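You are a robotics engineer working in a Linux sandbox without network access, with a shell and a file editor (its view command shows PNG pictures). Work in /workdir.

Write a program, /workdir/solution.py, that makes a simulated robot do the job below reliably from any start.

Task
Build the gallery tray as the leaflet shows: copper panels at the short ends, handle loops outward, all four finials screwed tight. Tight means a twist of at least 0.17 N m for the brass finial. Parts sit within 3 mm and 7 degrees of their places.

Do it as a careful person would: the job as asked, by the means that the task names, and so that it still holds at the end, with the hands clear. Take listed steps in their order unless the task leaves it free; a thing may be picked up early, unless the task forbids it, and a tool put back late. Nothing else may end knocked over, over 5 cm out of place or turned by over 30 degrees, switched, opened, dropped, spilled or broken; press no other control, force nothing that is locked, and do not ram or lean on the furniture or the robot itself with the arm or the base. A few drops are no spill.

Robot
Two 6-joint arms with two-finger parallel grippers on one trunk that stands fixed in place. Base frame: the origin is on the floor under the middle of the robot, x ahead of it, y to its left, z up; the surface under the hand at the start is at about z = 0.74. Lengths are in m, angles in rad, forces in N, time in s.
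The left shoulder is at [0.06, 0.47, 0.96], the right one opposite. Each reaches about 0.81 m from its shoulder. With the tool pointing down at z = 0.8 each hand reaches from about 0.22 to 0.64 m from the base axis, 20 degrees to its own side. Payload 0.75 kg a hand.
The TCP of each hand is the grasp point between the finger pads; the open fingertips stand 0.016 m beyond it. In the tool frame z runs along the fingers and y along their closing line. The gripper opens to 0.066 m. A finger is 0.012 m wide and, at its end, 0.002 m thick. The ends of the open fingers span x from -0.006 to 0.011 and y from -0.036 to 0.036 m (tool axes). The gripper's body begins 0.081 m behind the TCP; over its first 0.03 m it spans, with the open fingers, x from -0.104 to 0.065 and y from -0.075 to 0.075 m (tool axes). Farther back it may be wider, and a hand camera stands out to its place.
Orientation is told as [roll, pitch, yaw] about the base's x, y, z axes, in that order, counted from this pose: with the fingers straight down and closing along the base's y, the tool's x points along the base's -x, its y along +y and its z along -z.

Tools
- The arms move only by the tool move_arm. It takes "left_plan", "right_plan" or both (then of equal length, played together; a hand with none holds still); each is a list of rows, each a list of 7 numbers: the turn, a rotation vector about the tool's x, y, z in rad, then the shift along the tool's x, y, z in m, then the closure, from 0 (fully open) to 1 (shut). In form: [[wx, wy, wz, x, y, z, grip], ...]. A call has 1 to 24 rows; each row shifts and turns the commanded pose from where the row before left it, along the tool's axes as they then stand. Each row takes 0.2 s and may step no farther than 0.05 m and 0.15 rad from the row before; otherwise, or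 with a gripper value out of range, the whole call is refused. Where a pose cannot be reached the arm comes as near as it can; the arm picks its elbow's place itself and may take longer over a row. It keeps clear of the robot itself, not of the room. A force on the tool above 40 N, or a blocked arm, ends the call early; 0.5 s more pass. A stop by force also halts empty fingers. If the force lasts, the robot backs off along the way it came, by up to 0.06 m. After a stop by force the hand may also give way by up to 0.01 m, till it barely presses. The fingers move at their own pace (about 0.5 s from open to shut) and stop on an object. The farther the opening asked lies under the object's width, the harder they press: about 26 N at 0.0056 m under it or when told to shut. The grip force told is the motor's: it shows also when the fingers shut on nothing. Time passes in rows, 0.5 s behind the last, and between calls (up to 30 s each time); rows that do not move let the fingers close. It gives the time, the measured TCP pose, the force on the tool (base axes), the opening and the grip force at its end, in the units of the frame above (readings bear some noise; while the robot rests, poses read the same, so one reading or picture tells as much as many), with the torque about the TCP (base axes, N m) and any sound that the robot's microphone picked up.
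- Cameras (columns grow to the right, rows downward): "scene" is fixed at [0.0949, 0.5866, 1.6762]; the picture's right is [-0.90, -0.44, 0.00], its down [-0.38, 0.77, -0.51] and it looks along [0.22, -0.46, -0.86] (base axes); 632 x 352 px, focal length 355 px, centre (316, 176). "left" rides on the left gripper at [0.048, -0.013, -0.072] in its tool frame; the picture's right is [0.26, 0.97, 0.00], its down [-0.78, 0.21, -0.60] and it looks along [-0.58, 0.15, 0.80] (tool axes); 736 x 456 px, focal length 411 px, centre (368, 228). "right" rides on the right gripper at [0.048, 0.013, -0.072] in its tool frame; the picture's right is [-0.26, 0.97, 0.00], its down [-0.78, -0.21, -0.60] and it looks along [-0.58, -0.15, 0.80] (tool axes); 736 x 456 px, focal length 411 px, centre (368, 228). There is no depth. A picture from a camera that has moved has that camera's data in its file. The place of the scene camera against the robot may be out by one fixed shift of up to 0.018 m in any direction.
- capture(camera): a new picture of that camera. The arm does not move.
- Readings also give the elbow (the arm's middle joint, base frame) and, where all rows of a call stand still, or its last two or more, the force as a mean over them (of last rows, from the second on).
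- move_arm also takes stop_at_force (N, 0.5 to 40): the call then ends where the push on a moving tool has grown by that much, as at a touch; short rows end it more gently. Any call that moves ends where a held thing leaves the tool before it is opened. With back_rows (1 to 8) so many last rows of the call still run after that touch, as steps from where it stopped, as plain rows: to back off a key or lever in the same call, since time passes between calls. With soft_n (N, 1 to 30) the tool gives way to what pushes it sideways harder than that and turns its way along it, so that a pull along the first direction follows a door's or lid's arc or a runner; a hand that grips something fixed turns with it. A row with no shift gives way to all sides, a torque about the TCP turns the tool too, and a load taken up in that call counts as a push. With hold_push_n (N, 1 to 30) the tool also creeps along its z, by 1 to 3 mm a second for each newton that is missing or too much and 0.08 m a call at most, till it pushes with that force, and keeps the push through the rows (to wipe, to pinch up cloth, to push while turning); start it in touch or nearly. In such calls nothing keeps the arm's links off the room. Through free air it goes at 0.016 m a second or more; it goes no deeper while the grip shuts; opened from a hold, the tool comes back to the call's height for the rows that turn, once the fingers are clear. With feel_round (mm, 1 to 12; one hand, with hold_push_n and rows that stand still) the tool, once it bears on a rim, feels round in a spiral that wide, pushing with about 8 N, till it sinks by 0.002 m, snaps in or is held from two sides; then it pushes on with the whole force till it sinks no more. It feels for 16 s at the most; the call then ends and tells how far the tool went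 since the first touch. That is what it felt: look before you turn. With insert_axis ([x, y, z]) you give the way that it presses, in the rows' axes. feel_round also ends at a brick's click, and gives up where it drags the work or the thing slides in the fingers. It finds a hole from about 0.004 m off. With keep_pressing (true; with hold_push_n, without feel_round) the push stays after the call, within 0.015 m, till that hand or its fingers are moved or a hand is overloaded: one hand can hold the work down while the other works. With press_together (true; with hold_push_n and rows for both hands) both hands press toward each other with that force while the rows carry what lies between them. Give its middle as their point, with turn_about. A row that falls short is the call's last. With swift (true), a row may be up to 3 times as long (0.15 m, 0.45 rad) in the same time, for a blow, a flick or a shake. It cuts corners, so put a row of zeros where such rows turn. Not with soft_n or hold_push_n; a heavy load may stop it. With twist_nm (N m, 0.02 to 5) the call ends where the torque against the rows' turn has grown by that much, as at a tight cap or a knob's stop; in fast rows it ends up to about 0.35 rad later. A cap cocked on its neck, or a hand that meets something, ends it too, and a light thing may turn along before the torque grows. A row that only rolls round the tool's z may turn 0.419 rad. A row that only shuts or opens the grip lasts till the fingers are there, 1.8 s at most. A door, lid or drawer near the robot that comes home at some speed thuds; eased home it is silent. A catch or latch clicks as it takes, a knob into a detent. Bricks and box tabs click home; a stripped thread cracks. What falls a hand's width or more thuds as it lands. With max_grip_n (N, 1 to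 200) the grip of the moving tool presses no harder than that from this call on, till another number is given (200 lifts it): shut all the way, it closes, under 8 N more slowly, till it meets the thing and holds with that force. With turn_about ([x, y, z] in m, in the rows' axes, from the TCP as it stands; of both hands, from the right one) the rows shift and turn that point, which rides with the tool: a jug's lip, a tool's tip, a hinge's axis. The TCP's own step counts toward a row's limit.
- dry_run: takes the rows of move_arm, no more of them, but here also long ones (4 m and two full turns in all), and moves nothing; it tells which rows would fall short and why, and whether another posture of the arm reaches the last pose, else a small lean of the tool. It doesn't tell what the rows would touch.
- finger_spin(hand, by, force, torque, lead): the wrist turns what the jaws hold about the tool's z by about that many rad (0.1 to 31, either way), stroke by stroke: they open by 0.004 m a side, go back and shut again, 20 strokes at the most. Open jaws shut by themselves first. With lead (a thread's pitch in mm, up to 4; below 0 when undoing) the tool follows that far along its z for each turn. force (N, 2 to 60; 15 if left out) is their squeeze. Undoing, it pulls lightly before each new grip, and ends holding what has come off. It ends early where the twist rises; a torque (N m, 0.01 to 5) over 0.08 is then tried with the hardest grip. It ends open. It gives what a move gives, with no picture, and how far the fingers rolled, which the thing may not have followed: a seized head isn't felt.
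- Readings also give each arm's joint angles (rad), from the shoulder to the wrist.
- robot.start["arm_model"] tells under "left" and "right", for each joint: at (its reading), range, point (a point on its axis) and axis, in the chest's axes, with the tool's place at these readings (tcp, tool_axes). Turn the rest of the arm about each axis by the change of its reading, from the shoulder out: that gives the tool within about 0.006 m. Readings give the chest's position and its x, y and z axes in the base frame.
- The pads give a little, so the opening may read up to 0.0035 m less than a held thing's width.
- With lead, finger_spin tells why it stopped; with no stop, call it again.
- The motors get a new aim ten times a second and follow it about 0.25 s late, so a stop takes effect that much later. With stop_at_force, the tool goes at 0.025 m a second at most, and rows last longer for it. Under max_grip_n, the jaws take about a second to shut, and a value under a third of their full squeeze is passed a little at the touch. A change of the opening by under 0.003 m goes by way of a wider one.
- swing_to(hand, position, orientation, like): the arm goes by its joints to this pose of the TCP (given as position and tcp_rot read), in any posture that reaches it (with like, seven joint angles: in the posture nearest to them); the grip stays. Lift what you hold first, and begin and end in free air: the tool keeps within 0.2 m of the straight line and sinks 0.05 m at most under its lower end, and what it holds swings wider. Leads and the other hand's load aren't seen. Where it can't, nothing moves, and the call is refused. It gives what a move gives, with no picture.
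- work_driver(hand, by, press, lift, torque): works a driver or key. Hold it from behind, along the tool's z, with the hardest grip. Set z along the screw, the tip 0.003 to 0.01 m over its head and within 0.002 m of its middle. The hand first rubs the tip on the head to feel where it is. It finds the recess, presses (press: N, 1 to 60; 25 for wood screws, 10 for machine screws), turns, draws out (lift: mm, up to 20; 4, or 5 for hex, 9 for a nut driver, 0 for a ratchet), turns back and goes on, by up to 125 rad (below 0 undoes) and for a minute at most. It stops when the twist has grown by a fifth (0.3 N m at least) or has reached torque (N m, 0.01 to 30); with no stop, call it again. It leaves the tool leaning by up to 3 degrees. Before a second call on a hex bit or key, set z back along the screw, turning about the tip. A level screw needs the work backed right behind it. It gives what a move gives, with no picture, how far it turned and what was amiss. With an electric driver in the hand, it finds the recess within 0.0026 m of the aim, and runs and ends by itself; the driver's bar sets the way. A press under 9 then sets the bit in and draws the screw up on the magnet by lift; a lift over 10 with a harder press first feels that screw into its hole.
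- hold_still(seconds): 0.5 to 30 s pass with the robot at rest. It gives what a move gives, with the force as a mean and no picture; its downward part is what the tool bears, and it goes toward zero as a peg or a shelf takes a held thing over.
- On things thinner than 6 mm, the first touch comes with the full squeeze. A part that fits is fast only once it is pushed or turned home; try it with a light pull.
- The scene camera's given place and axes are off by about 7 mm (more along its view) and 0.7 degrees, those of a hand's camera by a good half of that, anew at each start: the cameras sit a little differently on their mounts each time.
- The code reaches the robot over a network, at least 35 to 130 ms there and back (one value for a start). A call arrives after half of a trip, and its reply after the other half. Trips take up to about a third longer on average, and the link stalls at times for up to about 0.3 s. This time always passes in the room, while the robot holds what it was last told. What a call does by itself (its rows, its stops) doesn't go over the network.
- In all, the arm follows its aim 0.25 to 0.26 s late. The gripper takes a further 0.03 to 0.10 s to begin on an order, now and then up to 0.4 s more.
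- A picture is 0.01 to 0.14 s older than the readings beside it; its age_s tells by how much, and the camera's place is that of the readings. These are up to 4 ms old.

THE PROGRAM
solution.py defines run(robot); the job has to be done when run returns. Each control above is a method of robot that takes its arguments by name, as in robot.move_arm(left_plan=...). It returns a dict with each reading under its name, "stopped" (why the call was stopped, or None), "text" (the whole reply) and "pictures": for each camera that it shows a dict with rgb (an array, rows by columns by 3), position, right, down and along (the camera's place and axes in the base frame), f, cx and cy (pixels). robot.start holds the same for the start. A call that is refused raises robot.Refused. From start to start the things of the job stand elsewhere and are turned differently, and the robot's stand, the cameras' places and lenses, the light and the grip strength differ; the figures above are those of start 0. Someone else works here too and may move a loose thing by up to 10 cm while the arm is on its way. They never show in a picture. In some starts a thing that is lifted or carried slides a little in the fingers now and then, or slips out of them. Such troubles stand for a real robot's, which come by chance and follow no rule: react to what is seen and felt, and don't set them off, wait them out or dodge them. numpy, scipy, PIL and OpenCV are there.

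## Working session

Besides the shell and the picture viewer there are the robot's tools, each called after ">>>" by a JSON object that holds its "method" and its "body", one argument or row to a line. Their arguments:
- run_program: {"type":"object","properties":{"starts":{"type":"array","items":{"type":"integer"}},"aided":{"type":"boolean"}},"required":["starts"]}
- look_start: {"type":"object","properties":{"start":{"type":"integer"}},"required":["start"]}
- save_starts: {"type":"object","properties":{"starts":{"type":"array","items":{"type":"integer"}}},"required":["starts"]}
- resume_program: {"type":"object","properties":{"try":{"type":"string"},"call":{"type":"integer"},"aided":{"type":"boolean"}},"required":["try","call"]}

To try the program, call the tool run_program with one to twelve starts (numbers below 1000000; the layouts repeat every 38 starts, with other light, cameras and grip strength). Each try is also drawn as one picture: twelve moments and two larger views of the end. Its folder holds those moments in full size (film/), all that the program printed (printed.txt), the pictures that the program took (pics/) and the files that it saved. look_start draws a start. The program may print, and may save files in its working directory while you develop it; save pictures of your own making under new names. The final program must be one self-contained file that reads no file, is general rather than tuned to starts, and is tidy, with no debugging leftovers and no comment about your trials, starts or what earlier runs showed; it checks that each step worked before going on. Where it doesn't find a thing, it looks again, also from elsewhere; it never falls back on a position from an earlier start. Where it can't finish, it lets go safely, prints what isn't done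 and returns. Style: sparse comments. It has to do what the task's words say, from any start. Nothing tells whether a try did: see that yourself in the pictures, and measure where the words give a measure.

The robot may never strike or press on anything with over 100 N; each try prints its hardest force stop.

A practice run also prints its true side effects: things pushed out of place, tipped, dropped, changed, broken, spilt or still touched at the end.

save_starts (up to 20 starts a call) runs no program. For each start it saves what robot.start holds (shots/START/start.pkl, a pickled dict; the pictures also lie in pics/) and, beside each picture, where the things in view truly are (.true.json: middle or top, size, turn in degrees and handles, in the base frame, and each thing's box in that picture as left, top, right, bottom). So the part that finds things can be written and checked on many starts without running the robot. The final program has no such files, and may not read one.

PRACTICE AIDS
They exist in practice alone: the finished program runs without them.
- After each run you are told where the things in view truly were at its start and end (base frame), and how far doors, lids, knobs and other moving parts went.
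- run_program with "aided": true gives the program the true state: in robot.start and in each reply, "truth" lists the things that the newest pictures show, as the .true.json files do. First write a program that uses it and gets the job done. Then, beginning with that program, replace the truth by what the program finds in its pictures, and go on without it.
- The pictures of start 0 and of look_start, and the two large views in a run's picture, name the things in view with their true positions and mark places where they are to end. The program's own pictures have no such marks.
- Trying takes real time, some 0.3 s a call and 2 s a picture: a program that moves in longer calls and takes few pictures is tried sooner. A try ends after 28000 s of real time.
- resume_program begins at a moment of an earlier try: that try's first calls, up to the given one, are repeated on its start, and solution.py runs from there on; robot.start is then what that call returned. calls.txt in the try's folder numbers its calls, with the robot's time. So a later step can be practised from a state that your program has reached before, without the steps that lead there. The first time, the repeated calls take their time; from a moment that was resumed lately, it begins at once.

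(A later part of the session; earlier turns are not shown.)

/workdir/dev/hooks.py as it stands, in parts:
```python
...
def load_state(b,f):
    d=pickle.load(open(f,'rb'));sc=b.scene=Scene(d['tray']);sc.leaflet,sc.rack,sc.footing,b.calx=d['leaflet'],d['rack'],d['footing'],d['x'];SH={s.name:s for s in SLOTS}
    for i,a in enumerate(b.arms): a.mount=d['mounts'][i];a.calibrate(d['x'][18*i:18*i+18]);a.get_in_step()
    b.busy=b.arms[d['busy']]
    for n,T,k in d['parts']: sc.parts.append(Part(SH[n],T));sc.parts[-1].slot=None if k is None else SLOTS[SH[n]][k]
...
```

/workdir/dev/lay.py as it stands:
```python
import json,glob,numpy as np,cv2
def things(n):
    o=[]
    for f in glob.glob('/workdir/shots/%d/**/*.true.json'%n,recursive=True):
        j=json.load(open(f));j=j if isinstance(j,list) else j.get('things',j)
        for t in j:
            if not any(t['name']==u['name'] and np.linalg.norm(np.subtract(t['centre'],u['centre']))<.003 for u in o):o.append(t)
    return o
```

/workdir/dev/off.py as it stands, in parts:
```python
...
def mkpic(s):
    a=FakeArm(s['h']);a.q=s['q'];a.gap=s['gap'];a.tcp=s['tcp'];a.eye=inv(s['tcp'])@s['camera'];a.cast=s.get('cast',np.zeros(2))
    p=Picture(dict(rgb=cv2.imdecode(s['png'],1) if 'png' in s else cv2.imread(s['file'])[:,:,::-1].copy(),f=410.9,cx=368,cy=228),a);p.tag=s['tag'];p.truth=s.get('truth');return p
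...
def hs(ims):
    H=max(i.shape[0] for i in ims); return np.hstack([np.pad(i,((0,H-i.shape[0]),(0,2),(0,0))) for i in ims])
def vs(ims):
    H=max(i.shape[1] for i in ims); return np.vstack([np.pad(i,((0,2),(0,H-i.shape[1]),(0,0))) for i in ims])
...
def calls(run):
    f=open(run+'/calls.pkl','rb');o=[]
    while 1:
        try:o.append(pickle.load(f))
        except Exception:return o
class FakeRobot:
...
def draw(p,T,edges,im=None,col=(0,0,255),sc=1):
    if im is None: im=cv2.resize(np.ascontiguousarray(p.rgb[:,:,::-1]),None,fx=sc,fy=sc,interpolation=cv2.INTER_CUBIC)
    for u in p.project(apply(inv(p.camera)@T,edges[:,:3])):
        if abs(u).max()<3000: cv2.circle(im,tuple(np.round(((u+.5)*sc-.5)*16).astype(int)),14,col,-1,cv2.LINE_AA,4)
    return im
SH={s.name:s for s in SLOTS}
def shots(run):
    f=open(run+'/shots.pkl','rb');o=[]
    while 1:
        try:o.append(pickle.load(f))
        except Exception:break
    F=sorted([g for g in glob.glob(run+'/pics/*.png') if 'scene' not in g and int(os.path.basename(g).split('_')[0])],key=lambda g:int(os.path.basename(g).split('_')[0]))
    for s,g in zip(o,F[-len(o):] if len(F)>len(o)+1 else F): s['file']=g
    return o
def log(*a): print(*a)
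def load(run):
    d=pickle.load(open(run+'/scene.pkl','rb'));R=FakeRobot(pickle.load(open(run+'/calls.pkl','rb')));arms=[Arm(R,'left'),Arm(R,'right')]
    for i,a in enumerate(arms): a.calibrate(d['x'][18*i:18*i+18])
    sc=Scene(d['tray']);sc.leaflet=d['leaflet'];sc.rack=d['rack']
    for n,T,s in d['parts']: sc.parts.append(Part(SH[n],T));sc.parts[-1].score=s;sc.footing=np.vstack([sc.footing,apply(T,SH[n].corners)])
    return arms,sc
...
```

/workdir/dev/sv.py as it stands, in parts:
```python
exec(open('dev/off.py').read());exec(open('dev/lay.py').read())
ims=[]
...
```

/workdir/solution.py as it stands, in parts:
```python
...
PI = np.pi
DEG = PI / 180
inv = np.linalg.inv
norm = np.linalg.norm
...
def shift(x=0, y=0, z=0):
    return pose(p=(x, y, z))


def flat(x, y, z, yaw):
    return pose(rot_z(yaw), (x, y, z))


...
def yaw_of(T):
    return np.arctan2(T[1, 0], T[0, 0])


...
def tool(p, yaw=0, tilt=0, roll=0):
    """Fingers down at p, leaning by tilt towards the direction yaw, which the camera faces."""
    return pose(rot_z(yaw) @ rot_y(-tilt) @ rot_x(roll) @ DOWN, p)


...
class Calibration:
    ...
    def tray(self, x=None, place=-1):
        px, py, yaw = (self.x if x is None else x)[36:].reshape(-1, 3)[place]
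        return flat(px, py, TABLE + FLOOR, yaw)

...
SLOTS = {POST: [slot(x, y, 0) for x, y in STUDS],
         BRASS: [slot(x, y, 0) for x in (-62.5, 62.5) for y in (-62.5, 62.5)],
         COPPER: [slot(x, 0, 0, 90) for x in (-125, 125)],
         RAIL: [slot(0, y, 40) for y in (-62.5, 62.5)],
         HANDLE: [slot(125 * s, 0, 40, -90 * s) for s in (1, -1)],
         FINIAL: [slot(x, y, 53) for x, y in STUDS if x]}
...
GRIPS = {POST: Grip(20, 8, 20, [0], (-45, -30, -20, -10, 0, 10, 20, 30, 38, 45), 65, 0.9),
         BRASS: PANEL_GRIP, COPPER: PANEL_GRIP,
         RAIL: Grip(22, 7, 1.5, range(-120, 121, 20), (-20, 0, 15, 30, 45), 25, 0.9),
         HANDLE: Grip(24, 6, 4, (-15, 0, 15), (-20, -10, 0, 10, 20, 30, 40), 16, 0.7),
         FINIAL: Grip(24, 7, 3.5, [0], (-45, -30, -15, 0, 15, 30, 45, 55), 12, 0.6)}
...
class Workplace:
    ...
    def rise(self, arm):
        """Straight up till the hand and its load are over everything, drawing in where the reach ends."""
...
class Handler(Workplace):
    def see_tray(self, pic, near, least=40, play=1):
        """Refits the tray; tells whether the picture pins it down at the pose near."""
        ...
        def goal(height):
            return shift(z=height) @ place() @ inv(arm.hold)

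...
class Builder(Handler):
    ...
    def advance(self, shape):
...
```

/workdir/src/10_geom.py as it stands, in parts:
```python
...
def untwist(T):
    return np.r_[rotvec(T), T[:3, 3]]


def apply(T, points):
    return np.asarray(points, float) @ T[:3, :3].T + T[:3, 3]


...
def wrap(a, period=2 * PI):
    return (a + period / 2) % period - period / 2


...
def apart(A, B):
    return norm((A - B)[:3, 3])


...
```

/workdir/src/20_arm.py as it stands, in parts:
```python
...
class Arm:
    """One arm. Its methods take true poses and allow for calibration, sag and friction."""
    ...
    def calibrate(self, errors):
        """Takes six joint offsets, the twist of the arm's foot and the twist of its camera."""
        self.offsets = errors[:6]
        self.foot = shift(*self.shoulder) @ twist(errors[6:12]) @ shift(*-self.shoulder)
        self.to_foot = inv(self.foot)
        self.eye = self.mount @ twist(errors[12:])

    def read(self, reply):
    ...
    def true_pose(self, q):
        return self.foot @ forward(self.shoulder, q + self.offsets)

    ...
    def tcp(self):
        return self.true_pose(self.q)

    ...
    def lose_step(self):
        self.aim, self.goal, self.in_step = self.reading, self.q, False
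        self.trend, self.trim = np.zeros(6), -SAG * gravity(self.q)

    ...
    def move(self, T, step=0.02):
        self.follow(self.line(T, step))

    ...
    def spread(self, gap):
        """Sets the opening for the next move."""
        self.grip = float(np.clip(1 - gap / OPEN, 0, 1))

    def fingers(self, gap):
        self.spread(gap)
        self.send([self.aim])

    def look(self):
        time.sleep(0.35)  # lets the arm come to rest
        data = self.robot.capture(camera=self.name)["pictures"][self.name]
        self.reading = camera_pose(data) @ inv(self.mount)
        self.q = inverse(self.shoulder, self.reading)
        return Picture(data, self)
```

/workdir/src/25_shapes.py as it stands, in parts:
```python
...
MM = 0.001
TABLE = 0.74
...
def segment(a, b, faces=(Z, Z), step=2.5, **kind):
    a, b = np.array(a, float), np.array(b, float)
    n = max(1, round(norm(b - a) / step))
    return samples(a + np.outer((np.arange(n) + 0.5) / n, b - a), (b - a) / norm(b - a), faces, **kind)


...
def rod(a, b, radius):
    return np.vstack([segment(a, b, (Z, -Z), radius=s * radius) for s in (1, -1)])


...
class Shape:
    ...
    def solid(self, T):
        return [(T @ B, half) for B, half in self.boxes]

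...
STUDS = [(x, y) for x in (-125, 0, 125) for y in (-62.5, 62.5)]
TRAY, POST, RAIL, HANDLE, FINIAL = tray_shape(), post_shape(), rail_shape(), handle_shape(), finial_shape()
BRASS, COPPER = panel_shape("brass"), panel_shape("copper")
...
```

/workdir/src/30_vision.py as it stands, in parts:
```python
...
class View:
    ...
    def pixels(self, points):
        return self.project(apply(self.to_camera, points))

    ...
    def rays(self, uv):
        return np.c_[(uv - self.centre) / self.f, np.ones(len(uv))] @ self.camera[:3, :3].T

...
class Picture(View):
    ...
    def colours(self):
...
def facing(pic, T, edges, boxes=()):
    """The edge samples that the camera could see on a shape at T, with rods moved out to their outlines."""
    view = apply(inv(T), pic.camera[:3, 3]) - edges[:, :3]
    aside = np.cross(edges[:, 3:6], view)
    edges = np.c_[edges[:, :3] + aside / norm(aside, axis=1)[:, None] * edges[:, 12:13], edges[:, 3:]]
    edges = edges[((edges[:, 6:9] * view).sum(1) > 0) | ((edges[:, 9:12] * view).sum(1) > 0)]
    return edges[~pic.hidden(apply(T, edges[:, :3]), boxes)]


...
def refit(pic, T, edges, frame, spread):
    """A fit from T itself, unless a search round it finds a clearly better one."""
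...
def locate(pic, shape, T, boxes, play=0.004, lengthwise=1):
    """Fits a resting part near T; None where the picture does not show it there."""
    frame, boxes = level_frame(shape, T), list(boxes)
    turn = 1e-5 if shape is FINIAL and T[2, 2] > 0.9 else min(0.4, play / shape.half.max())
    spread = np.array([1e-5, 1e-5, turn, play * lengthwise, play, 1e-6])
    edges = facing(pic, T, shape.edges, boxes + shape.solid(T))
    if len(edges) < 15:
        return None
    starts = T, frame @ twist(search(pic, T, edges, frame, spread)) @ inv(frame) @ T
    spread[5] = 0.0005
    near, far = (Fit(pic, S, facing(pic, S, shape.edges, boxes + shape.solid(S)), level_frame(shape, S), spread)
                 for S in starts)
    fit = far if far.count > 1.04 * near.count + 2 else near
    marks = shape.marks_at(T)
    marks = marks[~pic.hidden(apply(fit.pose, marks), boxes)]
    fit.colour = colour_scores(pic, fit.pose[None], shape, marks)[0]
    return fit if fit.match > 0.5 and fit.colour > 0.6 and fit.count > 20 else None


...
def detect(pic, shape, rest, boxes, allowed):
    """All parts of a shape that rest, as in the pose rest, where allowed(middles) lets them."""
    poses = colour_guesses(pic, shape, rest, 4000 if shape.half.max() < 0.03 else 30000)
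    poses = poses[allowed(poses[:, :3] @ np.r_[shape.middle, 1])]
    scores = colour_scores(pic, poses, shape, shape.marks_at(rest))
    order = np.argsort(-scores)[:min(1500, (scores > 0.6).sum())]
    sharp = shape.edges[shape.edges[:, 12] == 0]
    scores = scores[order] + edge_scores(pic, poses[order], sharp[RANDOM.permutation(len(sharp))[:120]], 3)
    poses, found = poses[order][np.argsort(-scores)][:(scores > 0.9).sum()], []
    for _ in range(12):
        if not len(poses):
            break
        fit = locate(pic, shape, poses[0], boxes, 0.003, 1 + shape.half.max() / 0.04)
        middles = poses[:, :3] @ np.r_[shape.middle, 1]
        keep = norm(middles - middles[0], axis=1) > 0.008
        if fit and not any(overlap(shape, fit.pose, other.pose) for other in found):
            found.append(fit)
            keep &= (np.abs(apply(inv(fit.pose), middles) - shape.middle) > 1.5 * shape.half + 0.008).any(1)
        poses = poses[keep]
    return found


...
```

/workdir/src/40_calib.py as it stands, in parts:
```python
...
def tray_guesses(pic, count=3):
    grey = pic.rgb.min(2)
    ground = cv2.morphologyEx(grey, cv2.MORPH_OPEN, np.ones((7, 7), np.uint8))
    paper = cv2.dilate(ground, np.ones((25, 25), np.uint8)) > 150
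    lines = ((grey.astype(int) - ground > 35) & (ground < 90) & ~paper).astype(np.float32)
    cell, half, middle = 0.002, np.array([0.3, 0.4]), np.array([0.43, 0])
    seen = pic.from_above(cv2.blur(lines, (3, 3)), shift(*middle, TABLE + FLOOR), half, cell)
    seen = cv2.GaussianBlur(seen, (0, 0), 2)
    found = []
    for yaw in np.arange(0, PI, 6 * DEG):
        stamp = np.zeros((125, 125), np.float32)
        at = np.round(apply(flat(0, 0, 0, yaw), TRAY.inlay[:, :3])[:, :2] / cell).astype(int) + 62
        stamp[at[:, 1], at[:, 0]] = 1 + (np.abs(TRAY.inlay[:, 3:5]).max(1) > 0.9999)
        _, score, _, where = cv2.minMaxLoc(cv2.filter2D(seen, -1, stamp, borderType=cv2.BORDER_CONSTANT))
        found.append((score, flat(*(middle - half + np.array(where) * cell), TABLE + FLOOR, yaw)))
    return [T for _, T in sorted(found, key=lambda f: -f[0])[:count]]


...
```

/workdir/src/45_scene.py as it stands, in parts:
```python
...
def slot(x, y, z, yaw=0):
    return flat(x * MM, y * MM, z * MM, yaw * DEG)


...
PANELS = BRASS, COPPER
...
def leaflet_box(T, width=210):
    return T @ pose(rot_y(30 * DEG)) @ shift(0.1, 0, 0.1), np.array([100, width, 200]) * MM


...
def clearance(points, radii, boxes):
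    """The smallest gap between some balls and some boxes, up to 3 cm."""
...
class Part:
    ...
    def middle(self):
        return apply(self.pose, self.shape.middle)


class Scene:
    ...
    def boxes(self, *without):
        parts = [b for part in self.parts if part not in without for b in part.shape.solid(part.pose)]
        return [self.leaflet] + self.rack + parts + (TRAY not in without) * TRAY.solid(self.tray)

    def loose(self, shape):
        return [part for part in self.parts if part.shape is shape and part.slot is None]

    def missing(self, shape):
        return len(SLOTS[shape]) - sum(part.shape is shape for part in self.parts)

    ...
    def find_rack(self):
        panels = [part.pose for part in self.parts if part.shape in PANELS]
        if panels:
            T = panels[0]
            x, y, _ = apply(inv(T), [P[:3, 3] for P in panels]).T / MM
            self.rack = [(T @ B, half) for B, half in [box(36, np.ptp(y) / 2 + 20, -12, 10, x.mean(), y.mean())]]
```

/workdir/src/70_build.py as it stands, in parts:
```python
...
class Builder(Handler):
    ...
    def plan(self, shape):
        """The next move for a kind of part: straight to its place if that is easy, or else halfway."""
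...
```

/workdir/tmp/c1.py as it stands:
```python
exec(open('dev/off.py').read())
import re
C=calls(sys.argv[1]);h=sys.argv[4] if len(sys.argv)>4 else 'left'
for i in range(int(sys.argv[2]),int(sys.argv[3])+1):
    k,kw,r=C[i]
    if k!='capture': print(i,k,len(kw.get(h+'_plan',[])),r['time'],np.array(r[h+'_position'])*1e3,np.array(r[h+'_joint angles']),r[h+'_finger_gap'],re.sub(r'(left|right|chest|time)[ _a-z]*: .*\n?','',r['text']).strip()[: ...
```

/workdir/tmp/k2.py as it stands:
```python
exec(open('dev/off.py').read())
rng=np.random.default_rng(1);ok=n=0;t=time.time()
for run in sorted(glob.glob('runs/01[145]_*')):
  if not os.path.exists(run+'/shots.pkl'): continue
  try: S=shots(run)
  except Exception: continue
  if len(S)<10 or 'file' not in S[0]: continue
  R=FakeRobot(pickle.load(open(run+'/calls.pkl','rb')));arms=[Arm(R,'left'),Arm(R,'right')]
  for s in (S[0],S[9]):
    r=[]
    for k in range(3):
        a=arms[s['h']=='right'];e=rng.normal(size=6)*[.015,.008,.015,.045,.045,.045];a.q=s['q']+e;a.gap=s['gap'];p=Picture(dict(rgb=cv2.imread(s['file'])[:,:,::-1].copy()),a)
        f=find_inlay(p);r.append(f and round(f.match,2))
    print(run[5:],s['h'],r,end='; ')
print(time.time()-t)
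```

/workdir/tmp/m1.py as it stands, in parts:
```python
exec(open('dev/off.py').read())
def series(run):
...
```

```bash
cd /workdir; export OMP_NUM_THREADS=1; grep -h "reply" runs/01[45]*/log.txt | grep -v "finger_spin\|{'stops so far" | cut -c1-420; cat > tmp/k4.py <<'E'
src=open('dev/off.py').read();exec(src)
exec(open('src/30_vision.py').read().replace("    return fit if fit.match > 0.5 and fit.colour > 0.6 and fit.count > 20 else None","    return fit"))
for run in sorted(glob.glob('runs/015*')):
  S=shots(run)
  for l in open(run+'/log.txt'):
    if 'part none' in l:
        i=int(l.split(' p')[1].split(']')[0]);s=S[i];p=mkpic(s);W,P=s['scene'];c=p.camera[:3,3]+p.rays(np.array([[368,130.]]))[0]*(.2 if s['tag']!='take' else .12)
        k=min(range(len(P)),key=lambda k:norm(apply(P[k][1],SH[P[k][0]].middle)-c));n,T,_=P[k]
        f=locate(p,SH[n],T,[b for j,(m,U,_) in enumerate(P) if j!=k for b in SH[m].solid(U)],.004)
        print(run[5:],i,s['tag'],n,f and (f.count,round(f.match,2),round(f.colour,2),untwist(inv(T)@f.pose)*1e3))
E
python3 tmp/k4.py
```

```text
[128 209s p49]   reply move_arm {'stopped': 'stopped in row 14 (left hand): the held thing left the tool; the commanded pose is now the measured one', 'heard': 'thud', 'stopped in row 14 (left hand)': 'the held thing left the tool; the commanded pose is now the measured one'}
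[110 198s p46]   reply move_arm {'stopped': 'stopped in row 8 (left hand): the force on the tool passed its limit at 45 N (the readings are from after the stop); the commanded pose is now the measured one', 'stops so far': '1, the hardest at 45 N', 'stopped in row 8 (left hand)': 'the force on the tool passed its limit at 45 N (the readings are from after the stop); the commanded pose is now the measured one'}
015_start0 70 look_at post (71, 0.53, np.float64(0.92), array([ 0.01, -0.01, 17.88,  0.81,  0.03,  0.06]))
015_start0 85 look_at brass panel (91, 0.6, np.float64(0.94), array([  0.01,  -0.04, 105.37,  -0.16,   6.59,   0.05]))
015_start0 92 take brass panel (98, 0.8, np.float64(0.43), array([ 0.  , -0.  , -0.49,  1.37,  0.35, -0.84]))
015_start0 106 look_at copper panel (100, 0.56, np.float64(0.66), array([-0.02, -0.02, 65.02,  2.69, -0.15,  0.15]))
015_start0 108 take copper panel (56, 0.53, np.float64(0.26), array([  0.  ,   0.09, -93.57,   5.04, -10.91,   0.24]))
015_start13 69 take post (76, 0.7, np.float64(0.57), array([-0.  ,  0.  ,  6.87,  0.62,  0.05, -0.54]))
015_start13 73 look_at post (65, 0.49, np.float64(0.92), array([-0.  ,  0.  ,  3.16, -0.05, -0.18, -0.05]))
015_start13 78 look_at brass panel (87, 0.61, np.float64(0.6), array([ -0.  ,   0.01, -30.11,   1.91,   8.27,   0.05]))
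015_start13 94 look_at brass panel (68, 0.42, np.float64(0.71), array([-0.04, -0.15, 74.78,  2.89, -6.37, -0.11]))
015_start13 104 look_at copper panel (89, 0.51, np.float64(0.7), array([ -0.01,   0.02, -78.3 ,  -7.1 ,   1.78,  -0.28]))
015_start15 109 look_at copper panel (159, 0.94, np.float64(0.25), array([ 0.01,  0.  ,  0.56,  1.33, -0.34, -0.16]))
015_start15 112 look_at copper panel (155, 0.95, np.float64(0.19), array([-0.  ,  0.  ,  0.57,  0.05,  0.2 , -0.16]))
015_start15 115 look_at copper panel (156, 0.95, np.float64(0.25), array([-0.  , -0.  ,  1.05,  0.58, -0.3 , -0.16]))
015_start28 55 look_at handle (87, 0.46, np.float64(0.93), array([-0.  ,  0.  ,  1.5 ,  3.09, -0.86,  0.05]))
015_start29 60 look_at handle (100, 0.46, np.float64(0.97), array([ -0.01,   0.03, -94.72,  -0.46,  -6.55,  -0.14]))
```

```bash
cd /workdir; export OMP_NUM_THREADS=1; python3 - <<'E'
def sub(f,*pairs):
    s=open(f).read()
    for a,b in zip(pairs[::2],pairs[1::2]):
        assert s.count(a)==1,(f,a,s.count(a)); s=s.replace(a,b)
    open(f,'w').write(s)
def cut(f,a,b,new):
    s=open(f).read();i=s.index(a);j=s.index(b,i+1) if b else len(s);open(f,'w').write(s[:i]+new+s[j:])
import inspect
open('dev/ed.py','w').write('''def sub(f,*pairs):
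    s=open(f).read()
    for a,b in zip(pairs[::2],pairs[1::2]):
        assert s.count(a)==1,(f,a,s.count(a)); s=s.replace(a,b)
    open(f,'w').write(s)
def cut(f,a,b,new):
    s=open(f).read();i=s.index(a);j=s.index(b,i+1) if b else len(s);open(f,'w').write(s[:i]+new+s[j:])
''')
sub('src/40_calib.py','''    lines = ((grey.astype(int) - ground > 35) & (ground < 90) & ~paper).astype(np.float32)
''','''    lines = ((grey.astype(int) - ground > 35) & (ground < 90) & ~paper & ~metal).astype(np.float32)
''','''    paper = cv2.dilate(ground, np.ones((25, 25), np.uint8)) > 150
''','''    paper = cv2.dilate(ground, np.ones((25, 25), np.uint8)) > 150
    metal = cv2.blur((pic.colours["brass"] | pic.colours["copper"]).astype(np.float32), (15, 15)) > 0.3
''','''    seen = cv2.GaussianBlur(seen, (0, 0), 2)
''','''    seen = cv2.GaussianBlur(seen, (0, 0), 2) - 0.5 * cv2.GaussianBlur(seen, (0, 0), 8)
''')
sub('src/30_vision.py','''    edges = edges[((edges[:, 6:9] * view).sum(1) > 0) | ((edges[:, 9:12] * view).sum(1) > 0)]
''','''    edges = edges[np.maximum(*[(edges[:, i:i + 3] * view).sum(1) for i in (6, 9)]) > 0.12 * norm(view, axis=1)]
''','''"""Fits a resting part near T; None where the picture does not show it there."""''','''"""Fits a resting part near T; None where the picture shows too little of it."""''',
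'''    return fit if fit.match > 0.5 and fit.colour > 0.6 and fit.count > 20 else None''','''    return fit if fit.count > 20 else None''',
'''        if fit and not any(''','''        if fit and fit.match > 0.5 and fit.colour > 0.6 and not any(''')
sub('src/25_shapes.py','''    return np.vstack([segment(a, b, (Z, -Z), radius=s * radius) for s in (1, -1)])''','''    return np.vstack([segment(a, b, (9 * Z, -9 * Z), radius=s * radius) for s in (1, -1)])''')
sub('src/20_arm.py','''    def look(self):''','''    def roll(self, turn, step=0.41, **limits):
        """Turns the last joint alone; returns why it was stopped, if it was."""
        n = int(abs(turn) / step) + 1
        self.read(self.robot.move_arm(**{self.name + "_plan": [[0, 0, turn / n, 0, 0, 0, self.grip]] * n}, **limits))
        self.aim, self.goal = self.aim @ flat(0, 0, 0, turn), self.goal + np.r_[0, 0, 0, 0, 0, turn]
        if self.reply["stopped"]:
            self.lose_step()
        return self.reply["stopped"]

    def look(self):''')
E
python3 tmp/k2.py
cat > dev/e12.py <<'E'
def screw(self, arm, slot):
    part = arm.part
    def seen():
        pic = arm.look(); self.see_tray(pic, self.scene.tray @ slot); to = self.scene.tray @ slot
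        T = shift(z=H[0]) @ to
        fit = refit(pic, T, facing(pic, T, FINIAL.edges, FINIAL.solid(T)), T, np.array([5, 5, .01, 1, 1, 3]) * MM)
        log('    finial', fit.match, (fit.pose - to)[:3, 3] * 1e3); H[0] = (fit.pose - to)[2, 3]
    def st(t): log('   ', t, 'q5', arm.q[5], 'lag', (arm.goal[5] - arm.q[5]) * 1e3, 'tq', arm.reply[arm.name + '_torque'], 'F', arm.force, 'gap', arm.gap * 1e3, arm.reply[arm.name + '_grasp_force'], (arm.tcp - self.scene.tray @ slot)[:3, 3] * 1e3)
    H = [0.009]
    def regrip(q5, force):
        arm.fingers(0.034); arm.roll(q5 - arm.goal[5]); seen()
        T = arm.true_pose(arm.goal); arm.move(tool((self.scene.tray @ slot)[:3, 3] + (max(0, H[0]) + 0.021) * Z, yaw_of(T) + PI)); st('over')
        arm.spread(0); arm.roll(0, max_grip_n=force); st('shut')
    st('start')
    for k in range(12):
        s = arm.roll(2.85 - arm.goal[5], twist_nm=0.08); st('stroke')
        if s: break
        regrip(-2.85, 8)
    for tq in (0.1, 0.2, 0.2, 0.3, 0.4, 0.6, 1.0):
        regrip(-1, 200)
        arm.roll(1.15, 0.05, twist_nm=tq); st('tight %g' % tq)
    arm.fingers(0.04); seen()
    part.pose, part.slot, arm.part = self.scene.tray @ slot, slot, None
    self.rise(arm)
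Handler.screw = screw
def run(robot):
    b=Builder(robot)
    for sh in (RAIL,HANDLE,FINIAL):
        for S in SLOTS[sh]: S[2,3]-=.002
        GRIPS[sh].entry+=.002
    del SLOTS[FINIAL][1:3]
    load_state(b,'/workdir/runs/015_start28/state_197.pkl')
    b.scene.missing=lambda s,f=b.scene.missing:f(s)+2*(s is FINIAL)
    b.advance(FINIAL)
E
cat src/*.py dev/hooks.py dev/e12.py > solution.py; sed -n '195,199p' runs/015_start28/calls.txt | cut -c1-100
```

```text
014_start0 left [0.91, 0.91, 0.91]; 014_start0 right [0.87, 0.87, 0.87]; 014_start13 left [0.87, 0.87, 0.87]; 014_start13 right [0.82, 0.82, 0.82]; 014_start15 left [0.92, 0.92, 0.92]; 014_start15 right [0.9, 0.9, 0.9]; 015_start0 left [0.91, 0.91, 0.91]; 015_start0 right [0.89, 0.89, 0.89]; 015_start13 left [0.87, 0.87, 0.87]; 015_start13 right [0.82, 0.82, 0.82]; 015_start15 left [0.93, 0.93, 0.93]; 015_start15 right [0.89, 0.89, 0.89]; 015_start20 left [0.85, 0.84, 0.85]; 015_start20 right [0.89, 0.89, 0.89]; 015_start28 left [0.83, 0.83, 0.83]; 015_start28 right [0.88, 0.88, 0.88]; 015_start29 left [0.97, 0.97, 0.97]; 015_start29 right [0.88, 0.88, 0.88]; 16.50808095932007
195 326.7 s move_arm
196 328.0 s move_arm
197 328.5 s capture
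198 331.7 s move_arm
199 334.3 s move_arm
```

>>> {"method": "resume_program", "body": {
  "try": "015_start28",
  "call": 197,
  "aided": true
}}

```text
start 28: the program crashed; ended at 329 s after 0 calls; force stops 0; side effects: none; picture: runs/016_start28/film.png
truly, at the start (base frame, m): oblong tray middle [0.406, 0.01, 0.777], turned 90.0 degrees; grooved post middle [0.417, 0.294, 0.76], turned 84.0 degrees; grooved post middle [0.413, 0.488, 0.76], turned 101.0 degrees; grooved post middle [0.335, 0.476, 0.76], turned 176.0 degrees; grooved post middle [0.627, 0.207, 0.76], turned 3.0 degrees; grooved post middle [0.285, 0.344, 0.76], turned -175.0 degrees; grooved post middle [0.401, 0.341, 0.76], turned 67.0 degrees; brass panel middle [0.531, 0.411, 0.772], turned -13.0 degrees; brass panel middle [0.515, 0.341, 0.772], turned -13.0 degrees; brass panel middle [0.507, 0.305, 0.772], turned -13.0 degrees; brass panel middle [0.492, 0.235, 0.772], turned -13.0 degrees; copper panel middle [0.523, 0.376, 0.772], turned -13.0 degrees; copper panel middle [0.499, 0.27, 0.772], turned -13.0 degrees; wooden rail middle [0.266, 0.058, 0.744], turned -92.0 degrees; wooden rail middle [0.591, 0.013, 0.744], turned -90.0 degrees; loop handle middle [0.393, -0.229, 0.752], turned -103.0 degrees
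truly, at the end (base frame, m): oblong tray middle [0.406, 0.01, 0.777], turned 90.0 degrees; grooved post middle [0.417, 0.294, 0.76], turned 84.0 degrees; grooved post middle [0.413, 0.488, 0.76], turned 101.0 degrees; grooved post middle [0.335, 0.476, 0.76], turned 176.0 degrees; grooved post middle [0.627, 0.207, 0.76], turned 3.0 degrees; grooved post middle [0.285, 0.344, 0.76], turned -175.0 degrees; grooved post middle [0.401, 0.341, 0.76], turned 67.0 degrees; brass panel middle [0.531, 0.411, 0.772], turned -13.0 degrees; brass panel middle [0.515, 0.341, 0.772], turned -13.0 degrees; brass panel middle [0.507, 0.305, 0.772], turned -13.0 degrees; brass panel middle [0.492, 0.235, 0.772], turned -13.0 degrees; copper panel middle [0.523, 0.376, 0.772], turned -13.0 degrees; copper panel middle [0.499, 0.27, 0.772], turned -13.0 degrees; wooden rail middle [0.344, 0.01, 0.792], turned -90.0 degrees; wooden rail middle [0.469, 0.01, 0.792], turned -90.0 degrees; loop handle middle [0.407, -0.134, 0.799], turned -89.0 degrees
Traceback (most recent call last):
  File "solution.py", line 1643, in run
    b=Builder(robot)
  File "solution.py", line 1602, in _init2
    def _init2(self, robot): JOB.append(self); _init(self, Rec(robot))
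                                               ~~~~~^^^^^^^^^^^^^^^^^^
  File "solution.py", line 1135, in __init__
    self.arms = [Arm(robot, "left"), Arm(robot, "right")]
                                     ~~~^^^^^^^^^^^^^^^^
  File "solution.py", line 159, in __init__
    data = start["pictures"][name]
           ~~~~~~~~~~~~~~~~~^^^^^^
KeyError: 'right'
```

```bash
cd /workdir; ls runs | tail -2; grep -v "ease\|  tray\|over\|shut" runs/016*/log.txt | cut -c1-220
```

```text
015_start29
016_start28
```

```bash
cd /workdir; cat >> dev/hooks.py <<'E'
def resume(robot, run, call):
    first = pickle.load(open('/workdir/runs/%s/calls.pkl' % run, 'rb'))
    robot.start = {**first, **robot.start, 'pictures': first['pictures'], 'arm_model': first['arm_model']}
    b = Builder(robot); load_state(b, '/workdir/runs/%s/state_%d.pkl' % (run, call)); b.last_seen = b.scene.tray[:3, 3]; return b
E
python3 - <<'E'
exec(open('dev/ed.py').read())
sub('dev/e12.py',"    b=Builder(robot)\n","","load_state(b,'/workdir/runs/015_start28/state_197.pkl')","b=resume(robot,'015_start28',197)")
E
cat src/*.py dev/hooks.py dev/e12.py > solution.py
```

```text
(no output)
```

>>> {"method": "resume_program", "body": {
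  "try": "015_start28",
  "call": 197,
  "aided": true
}}

```text
start 28: the program ran to its end; ended at 541 s after 128 calls; force stops 0; side effects: none; picture: runs/017_start28/film.png
truly, at the start (base frame, m): oblong tray middle [0.406, 0.01, 0.777], turned 90.0 degrees; grooved post middle [0.417, 0.294, 0.76], turned 84.0 degrees; grooved post middle [0.413, 0.488, 0.76], turned 101.0 degrees; grooved post middle [0.335, 0.476, 0.76], turned 176.0 degrees; grooved post middle [0.627, 0.207, 0.76], turned 3.0 degrees; grooved post middle [0.285, 0.344, 0.76], turned -175.0 degrees; grooved post middle [0.401, 0.341, 0.76], turned 67.0 degrees; brass panel middle [0.531, 0.411, 0.772], turned -13.0 degrees; brass panel middle [0.515, 0.341, 0.772], turned -13.0 degrees; brass panel middle [0.507, 0.305, 0.772], turned -13.0 degrees; brass panel middle [0.492, 0.235, 0.772], turned -13.0 degrees; copper panel middle [0.523, 0.376, 0.772], turned -13.0 degrees; copper panel middle [0.499, 0.27, 0.772], turned -13.0 degrees; wooden rail middle [0.266, 0.058, 0.744], turned -92.0 degrees; wooden rail middle [0.591, 0.013, 0.744], turned -90.0 degrees; loop handle middle [0.393, -0.229, 0.752], turned -103.0 degrees
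truly, at the end (base frame, m): oblong tray middle [0.396, 0.002, 0.777], turned 84.0 degrees; grooved post middle [0.417, 0.294, 0.76], turned 84.0 degrees; grooved post middle [0.413, 0.488, 0.76], turned 101.0 degrees; grooved post middle [0.335, 0.476, 0.76], turned 176.0 degrees; grooved post middle [0.627, 0.207, 0.76], turned 3.0 degrees; grooved post middle [0.285, 0.344, 0.76], turned -175.0 degrees; grooved post middle [0.401, 0.341, 0.76], turned 67.0 degrees; brass panel middle [0.531, 0.411, 0.772], turned -13.0 degrees; brass panel middle [0.515, 0.341, 0.772], turned -13.0 degrees; brass panel middle [0.507, 0.305, 0.772], turned -13.0 degrees; brass panel middle [0.492, 0.235, 0.772], turned -13.0 degrees; copper panel middle [0.523, 0.376, 0.772], turned -13.0 degrees; copper panel middle [0.499, 0.27, 0.772], turned -13.0 degrees; wooden rail middle [0.334, 0.008, 0.792], turned -96.0 degrees; wooden rail middle [0.459, -0.004, 0.792], turned -96.0 degrees; loop handle middle [0.383, -0.141, 0.799], turned -95.0 degrees
```

```bash
cd /workdir; ls runs | tail -1; grep -v "ease\|  tray\|over\|shut" runs/017*/log.txt | cut -c1-200
```

```text
017_start28
[2 330s p-1] MOVE finial 1.42 right [ 557.5 -272.9  753.9] [ 470.3 -115.9  800.7] 0 0 
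[5 336s p0]     part 61 0.587 0.955 [ 0.  -0.   0.  -0.2 -0.1 -0.1]
[9 339s p1]     part 56 0.583 0.955 [ 0.   0.   0.  -0.3 -0.   0.1]
[11 342s p1]     at grasp [ 0.3  1.5 -3.   1.2 -0.2 -0.6]
[12 343s p1]     gap 21.7 [-2.7 -0.5 -3.1  1.2 -0.2  1.2]
[15 348s p2]     load 19 0.333 [ -4.2 -15.2   0.7  -0.3  -0.4   0. ] [ 7.1  9.  15.   0.3  0.1  0.5]
[19 352s p3]     load 34 0.596 [-3.  -8.9  0.9 -0.4 -0.6  0.2] [ 6.2  7.3 15.   0.2  0.1  0.4]
[21 355s p3]     probe -5.2 [-0.5 -0.2] [-1.9 -3.  10.5]
[21 355s p3]     start q5 0.733 lag 4.44 tq [-0.08, 0.13, 0.0] F [-1.9 -3.  10.5] gap 21.3 25 [-1.9  0.4 27.8]
[22 357s p3]     stroke q5 2.84 lag 14.3 tq [-0.11, 0.0, 0.05] F [4.8 3.8 9.6] gap 21.3 24.6 [ 2.3  2.9 27.5]
[25 362s p4]     finial 0.457 [-0.3 -0.2  7.6]
[28 369s p4]     stroke q5 2.84 lag 13.5 tq [0.03, 0.02, 0.02] F [1.1 0.6 0.2] gap 22 7.6 [-1.3 -2.9 25.2]
[31 373s p5]     finial 0.477 [-0.3  0.1  6.9]
[34 381s p5]     stroke q5 2.83 lag 15.8 tq [-0.09, 0.15, 0.02] F [-1.1 -1.2 -0.1] gap 22 7.3 [-2.2 -2.6 26. ]
[37 386s p6]     finial 0.4 [-0.1  0.1  6.6]
[40 393s p6]     stroke q5 2.84 lag 10.5 tq [0.01, -0.04, 0.02] F [ 0.8 -0.3 -0.4] gap 22 7 [-1.4 -3.4 24.2]
[43 397s p7]     finial 0.467 [0.3 0.1 6.9]
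[46 404s p7]     stroke q5 2.83 lag 15.8 tq [-0.02, 0.07, 0.01] F [ 0.9  0.  -1. ] gap 22 7.3 [-0.7 -3.  25.6]
[49 408s p8]     finial 0.398 [0.4 0.2 6.4]
[52 416s p8]     stroke q5 2.83 lag 18.5 tq [-0.05, 0.01, -0.01] F [-0.6 -0.5  0.6] gap 22 6.8 [-2.1 -2.4 26.9]
[55 420s p9]     finial 0.456 [ 0.1 -0.1  4. ]
[58 429s p9]     stroke q5 2.84 lag 13.1 tq [-0.08, 0.12, 0.02] F [ 0.5 -0.9  0.4] gap 22 6.8 [-1.6 -2.4 24.7]
[61 433s p10]     finial 0.389 [0.3 0.1 4.3]
[64 441s p10]     stroke q5 2.83 lag 15.1 tq [-0.02, 0.05, -0.03] F [-0.7  0.4  0.1] gap 22 6.8 [-2.  -2.2 24.2]
[67 445s p11]     finial 0.367 [0.  0.1 2.5]
[70 452s p11]     stroke q5 2.83 lag 17.7 tq [-0.04, 0.02, 0.07] F [-1.  -1.3  0.5] gap 22 7.2 [-2.4 -2.3 22.1]
[73 456s p12]     finial 0.433 [-0.1 -0.2  0.8]
[76 463s p12]     stroke q5 2.83 lag 17.4 tq [-0.12, -0.07, 0.04] F [-0.7  0.3  1.2] gap 22 7.4 [-1.8 -3.8 19.1]
[79 468s p13]     finial 0.393 [0.1 0.  0.6]
[82 474s p13]   reply move_arm {'stopped': 'stopped in row 11 (right hand): the torque grew by the amount asked; the commanded pose is now the measured one', 'stopped in row 11 (right hand)': 'the tor
[82 474s p13]     stroke q5 1.02 lag 0 tq [-0.06, 0.02, -0.1] F [0.6 0.9 0.7] gap 22 7.3 [ 0.1 -1.7 21.3]
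[85 477s p14]     finial 0.533 [-0.1 -0.1  0.7]
[88 482s p14]   reply move_arm {'stopped': 'stopped in row 5 (right hand): the torque grew by the amount asked; the commanded pose is now the measured one', 'stopped in row 5 (right hand)': 'the torqu
[88 482s p14]     tight 0.1 q5 -0.791 lag 0 tq [-0.05, 0.14, -0.08] F [ 0.2 -0.4 -0.2] gap 22.7 25 [ 1.  -2.  18.7]
[91 484s p15]     finial 0.462 [-0.  -0.4  1.2]
[94 491s p15]   reply move_arm {'stopped': 'stopped in row 11 (right hand): the torque grew by the amount asked; the commanded pose is now the measured one', 'stopped in row 11 (right hand)': 'the tor
[94 491s p15]     tight 0.2 q5 -0.557 lag 0 tq [-0.06, 0.1, -0.11] F [1.3 0.7 0.4] gap 21.7 24.9 [-2.1 -2.4 18.3]
[97 493s p16]     finial 0.429 [ 0.1 -0.2  1. ]
[100 497s p16]   reply move_arm {'stopped': 'stopped in row 3 (right hand): the torque grew by the amount asked; the commanded pose is now the measured one', 'stopped in row 3 (right hand)': 'the torq
[100 497s p16]     tight 0.2 q5 -0.955 lag 0 tq [-0.16, 0.12, -0.19] F [0.2 0.5 0.5] gap 22 24.4 [-0.6 -4.1 18.1]
[103 498s p17]     finial 0.42 [-0.2 -0.2  0.7]
[106 504s p17]   reply move_arm {'stopped': 'stopped in row 6 (right hand): the torque grew by the amount asked; the commanded pose is now the measured one', 'stopped in row 6 (right hand)': 'the torq
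[106 504s p17]     tight 0.3 q5 -0.821 lag 0 tq [-0.1, 0.14, -0.06] F [-0.4  0.6  2.4] gap 22 25.3 [-0.6 -3.3 17.6]
[109 506s p18]     finial 0.477 [-0.3  0.4 -0.8]
[112 513s p18]   reply move_arm {'stopped': 'stopped in row 11 (right hand): the torque grew by the amount asked; the commanded pose is now the measured one', 'stopped in row 11 (right hand)': 'the to
[112 513s p18]     tight 0.4 q5 -0.572 lag 0 tq [-0.08, 0.03, -0.14] F [0.8 0.3 1.1] gap 22 24.9 [-1.9 -4.2 17.8]
[115 515s p19]     finial 0.506 [-0.1  0.4 -1.1]
[118 526s p19]   reply move_arm {'stopped': 'stopped in row 23 (right hand): the torque grew by the amount asked; the commanded pose is now the measured one', 'stopped in row 23 (right hand)': 'the to
[118 526s p19]     tight 0.6 q5 0.0482 lag 0 tq [0.03, -0.01, -0.23] F [-1.2 -1.3  4.7] gap 19.6 25.2 [-3.3 -4.1 18.3]
[121 529s p20]     finial 0.362 [ 0.2  0.3 -0.8]
[124 537s p20]     tight 1 q5 0.0714 lag 78.6 tq [0.06, 0.06, 0.4] F [-8.7 -9.2  7.1] gap 19.9 25.3 [-2.1 -3.  17.6]
[126 538s p21]     finial 0.483 [ 0.   0.1 -0.2]
```

```bash
cd /workdir; export OMP_NUM_THREADS=1; cat > tmp/f5.py <<'E'
exec(open('dev/off.py').read())
S=shots('runs/017_start28');ims=[]
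for i in (0,1,2,3,15,16,17,4):
    s=S[i];p=mkpic(s)
    if i<2: T=[T for n,T,_ in S[1]['scene'][1] if n=='finial' and norm(T[:2,3]-[.5575,-.273])<.01][0]
    elif i<4: T=p.tcp@S[4]['hold']
    else:
        W=S[i+1]['scene'][0];T=min([W@slot(x,y,50.5+7.6*(i==4)) for x,y in STUDS],key=lambda T:apart(T,p.tcp))
    e=facing(p,T,FINIAL.edges,FINIAL.solid(T));c=p.pixels(apply(T,[[0,0,.012]]))[0];r=int(411*.021/apart(p.camera,T));k=360/(2*r)
    a=draw(p,T,e,sc=k);x,y=(c*k).astype(int)+400;ims.append(np.pad(a,((400,400),(400,400),(0,0)))[y-180:y+180,x-180:x+180])
cv2.imwrite('tmp/a.png',vs([hs(ims[:4]),hs(ims[4:])]))
E
rm -f tmp/a.png; python3 tmp/f5.py
```

```text
(no output)
```

View /workdir/tmp/a.png

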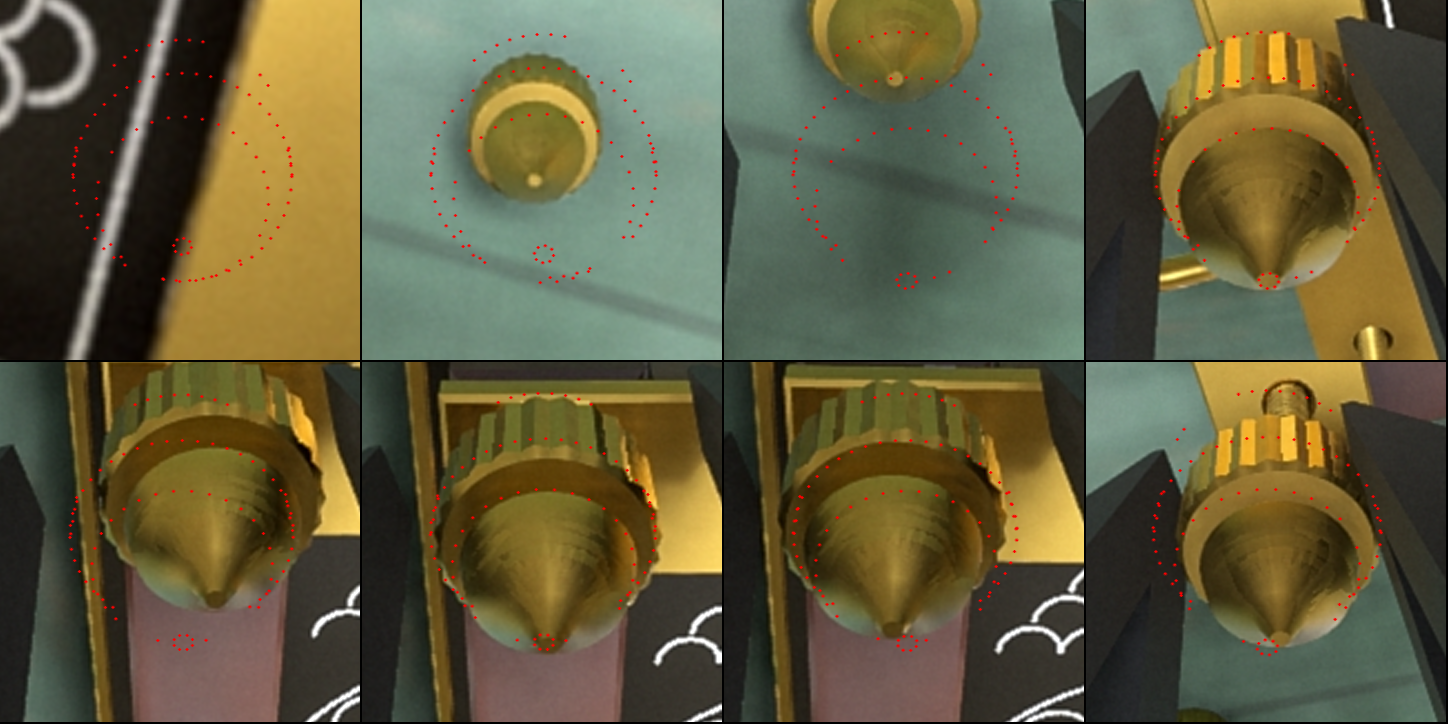

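```bash
cd /workdir; export OMP_NUM_THREADS=1; sed -i "s/F\[-len(o):\] if len(F)>len(o)+1 else F/F[-len(o):] if len(F)>len(o)+1 or os.path.exists(run+'\/film.png') else F/" dev/off.py; grep "TROUBLE\|MOVE\|found" runs/015_start13/log.txt | tail -9 | cut -c1-150; n=$(tail -1 runs/015_start13/calls.txt | cut -d' ' -f1); python3 tmp/c1.py runs/015_start13 $((n-4)) $n | grep -v "^stops" | cut -c1-330
cat > dev/sim.py <<'E'
exec(open('dev/off.py').read());exec(open('dev/lay.py').read())
START=pickle.load(open('runs/015_start0/calls.pkl','rb'))
NM={'grooved post':POST,'brass panel':BRASS,'copper panel':COPPER,'wooden rail':RAIL,'loop handle':HANDLE,'brass finial':FINIAL}
def synth(n,seed=0):
    rng=np.random.default_rng(n+100*seed);R=FakeRobot(START);arms=[Arm(R,'left'),Arm(R,'right')]
    for a in arms: a.calibrate(np.r_[rng.normal(size=6)*[.01,.004,.006,.04,.03,.035],np.zeros(12)])
    T=things(n);t=T[[t['name'] for t in T].index('oblong tray')];sc=Scene(flat(*t['centre'][:2],.75,wrap(t['yaw']*DEG-PI/2,PI)+PI/2))
    for t in T:
        sh=NM.get(t['name'])
        if sh: P=flat(*t['centre'][:2],.752 if sh in PANELS else .74,(t['yaw']-90*(sh is HANDLE))*DEG)@shift(*-sh.middle[:2]);sc.parts.append(Part(sh,P))
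    sc.find_rack();far=max(apply(p.pose,p.shape.corners)[:,0].max() for p in sc.parts if p.shape is RAIL)
    sc.leaflet=leaflet_box(flat(max(far+.03,.66),sc.tray[1,3],TABLE,0))
    for sh in SLOTS:
        while sc.missing(sh):
            s=1 if sh is POST else -1;P=flat(rng.uniform(.28,.66),sc.tray[1,3]+s*rng.uniform(.19,.5),.74,rng.uniform(0,6.3))@shift(*-sh.middle[:2])
            if clearance(apply(P,sh.edges[:,:3]),0,sc.boxes())>.015: sc.parts.append(Part(sh,P))
    sc.footing=np.vstack([sc.footing]+[apply(p.pose,p.shape.corners) for p in sc.parts])
    b=Builder.__new__(Builder);b.arms,b.scene=arms,sc;return b
def brief(m):
    G=GRIPS[m.part.shape];j=[g is m.grasp for g in G.poses].index(True)
    return '%s%s %.1f %s t%d'%(m.part.shape.name[:4],'>'*(m.slot is None),m.cost,m.arm.name[0],G.tilts[j])+(' @%d,%d'%tuple(m.part.middle[:2]*1e3) if m.cost>9 else '')
E
cat > tmp/p2.py <<'E'
exec(open('dev/sim.py').read())
for n in range(int(sys.argv[1]),38,2):
    b=synth(n);sc=b.scene;o=[];t=time.time()
    for sh in list(SLOTS)[:5]:
        for k in range(14):
            if not sc.loose(sh): break
            m=b.plan(sh)
            if m.cost>5 : o.append(brief(m))
            m.part.pose,m.part.slot=m.to,m.slot
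    print(n,(sc.tray[:2,3]*1e3).astype(int),'; '.join(o),round(time.time()-t),flush=True)
E
(python3 tmp/p2.py 0 > tmp/o0.txt & python3 tmp/p2.py 1 > tmp/o1.txt; wait); sort -n tmp/o0.txt tmp/o1.txt; python3 - <<'E'
import pickle,glob,numpy as np
for f in sorted(glob.glob('/workdir/runs/01[0-5]*/scene.pkl')):
    d=pickle.load(open(f,'rb'));print(f[14:-10],(d['tray'][:2,3]*1e3).astype(int),[(n[0],int(T[0,3]*1e3),int(T[1,3]*1e3)) for n,T,_ in d['parts'] if n in('handle','finial')])
E
```

```text
[320 486s p94] TROUBLE a brass panel is not where it was
[332 512s p99]     found 1.02 [ 735.  -104.9  741.5] 7.11e-09
[332 512s p99] TROUBLE a brass panel or its place is out of reach
[332 512s p99] TROUBLE a brass panel or its place is out of reach
[332 512s p99] MOVE copper panel 0.166 left [495.3 399.5 771.5] [418.6 121.8 749.7] 0 0 
[355 542s p104] MOVE copper panel 4.23 left [478.9 292.  771.3] [417.5  -3.6 750. ] -20 7 RELAY
[392 596s p110] TROUBLE the copper panel does not go in
[422 639s p115] MOVE copper panel 4.23 left [477.3 292.3 771.4] [417.6  -3.7 749.8] -20 7 RELAY
[440 663s p119] TROUBLE the left arm fell short
437 move_arm 1 660.1 [422.  -4. 850.] [ 1.04  0.85  0.    0.99 -0.4   1.13 -2.04] 0.0022 left joints allow a turn about the tool's z of: [0.873, -5.061]
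439 move_arm 1 661.5 [421.5  -4.3 849.4] [ 1.05  0.82  0.    1.06 -0.47  1.05 -1.99] 0.0024 left joints allow a turn about the tool's z of: [1.047, -5.061]
440 move_arm 5 663.0 [424.8  -6.9 847.4] [ 1.05  0.82  0.    1.08 -0.5   1.02 -1.98] 0.0022 left joints allow a turn about the tool's z of: [1.047, -4.887]
441 move_arm 4 664.4 [411.2  -2.  847.5] [ 1.06  0.83  0.    1.05 -0.46  1.11 -2.02] 0.0022 left joints allow a turn about the tool's z of: [1.047, -5.061]
0 [436  55] copp> 5.9 l t0; rail 5.7 r t45; hand inf l t-20 @346,-402 10
1 [ 454 -104] bras 5.4 l t40; bras inf l t-20 @535,310; bras inf l t-20 @535,238; copp inf l t-20 @535,274; rail 15.3 l t45 @605,-65 9
2 [476  31] bras> 7.6 l t10; copp> 7.8 l t20; rail inf l t-20 @648,54 8
3 [362  23] rail inf l t-20 @207,53; hand> 6.7 r t0 9
4 [450 100] rail 5.5 l t45 6
5 [483   3] bras> 7.1 l t20; copp> 6.4 l t20; rail 10.6 l t45 @611,33 11
6 [373   3] rail inf l t-20 @210,80; hand inf l t-20 @260,-247 9
7 [470   0] bras> 5.7 l t20; copp> 5.5 l t20; rail 9.9 r t45 @611,-59 11
8 [370  50] post inf l t-45 @676,207; rail inf l t-20 @222,69; hand inf l t-20 @440,-219 8
9 [364  19] rail inf l t-20 @208,26; hand> 8.1 r t0 9
10 [449 -63] bras inf l t-20 @516,403; copp inf l t-20 @519,367; rail 10.0 r t45 @597,33 9
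11 [482 -32] post> 5.1 l t-30; bras> 9.0 l t40; copp> 8.3 l t40; rail 6.8 r t30 11
12 [439 -52] bras> 6.7 l t40; copp> 6.7 l t40 11
13 [420   0] hand> 5.8 r t0 7
14 [378 -63] copp> 5.8 l t-20; rail inf l t-20 @226,-45 8
15 [422  63]  5
16 [400 -66] bras inf l t-20 @403,311; copp inf l t-20 @411,346; rail inf l t-20 @224,-18 10
17 [385 106] rail inf l t-20 @229,167 7
18 [ 381 -106] bras inf l t-20 @497,307; copp inf l t-20 @491,271; rail inf l t-20 @234,-99; hand inf l t-20 @334,-336 11
19 [389  43] hand> 6.1 r t0 3
20 [410   9] hand> 5.6 r t-20 9
21 [444  17]  4
22 [362 109] rail inf l t-20 @220,200 6
23 [438 -64] copp> 6.1 l t30; rail inf l t-20 @610,-104 11
24 [371 -22] post> 5.2 l t38; rail inf l t-20 @229,-61; hand inf l t-20 @291,-460 10
25 [496  55] bras inf l t-20 @534,374; copp inf l t-20 @540,410; rail 8.8 l t30 8
26 [354 -18] hand inf l t-20 @645,-369 5
27 [369  90] rail inf l t-20 @235,-11; hand> 7.1 r t-10 8
28 [406  10] rail 7.7 l t45; hand> 5.4 r t0 8
29 [418 103]  6
30 [390  75] rail inf l t-20 @223,67; hand> 5.7 r t-20 7
31 [370 116] rail inf l t-20 @213,120 5
32 [384  34] hand> 6.1 r t0 4
33 [359 -48] hand inf l t-20 @271,-368 5
34 [361  53] rail inf l t-20 @219,32; hand> 7.0 r t0 7
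35 [399  -6] rail 5.8 r t45; hand> 5.3 r t10 9
36 [386  34] post inf l t-45 @705,268; rail 9.9 l t45 @597,5; hand> 5.4 r t0 7
37 [479  51] bras> 7.7 l t10; copp> 9.1 l t10 @551,425; copp 5.5 r t40; rail inf l t-20 @607,46 9Traceback (most recent call last):
  File "<stdin>", line 3, in <module>
KeyError: 'tray'
```

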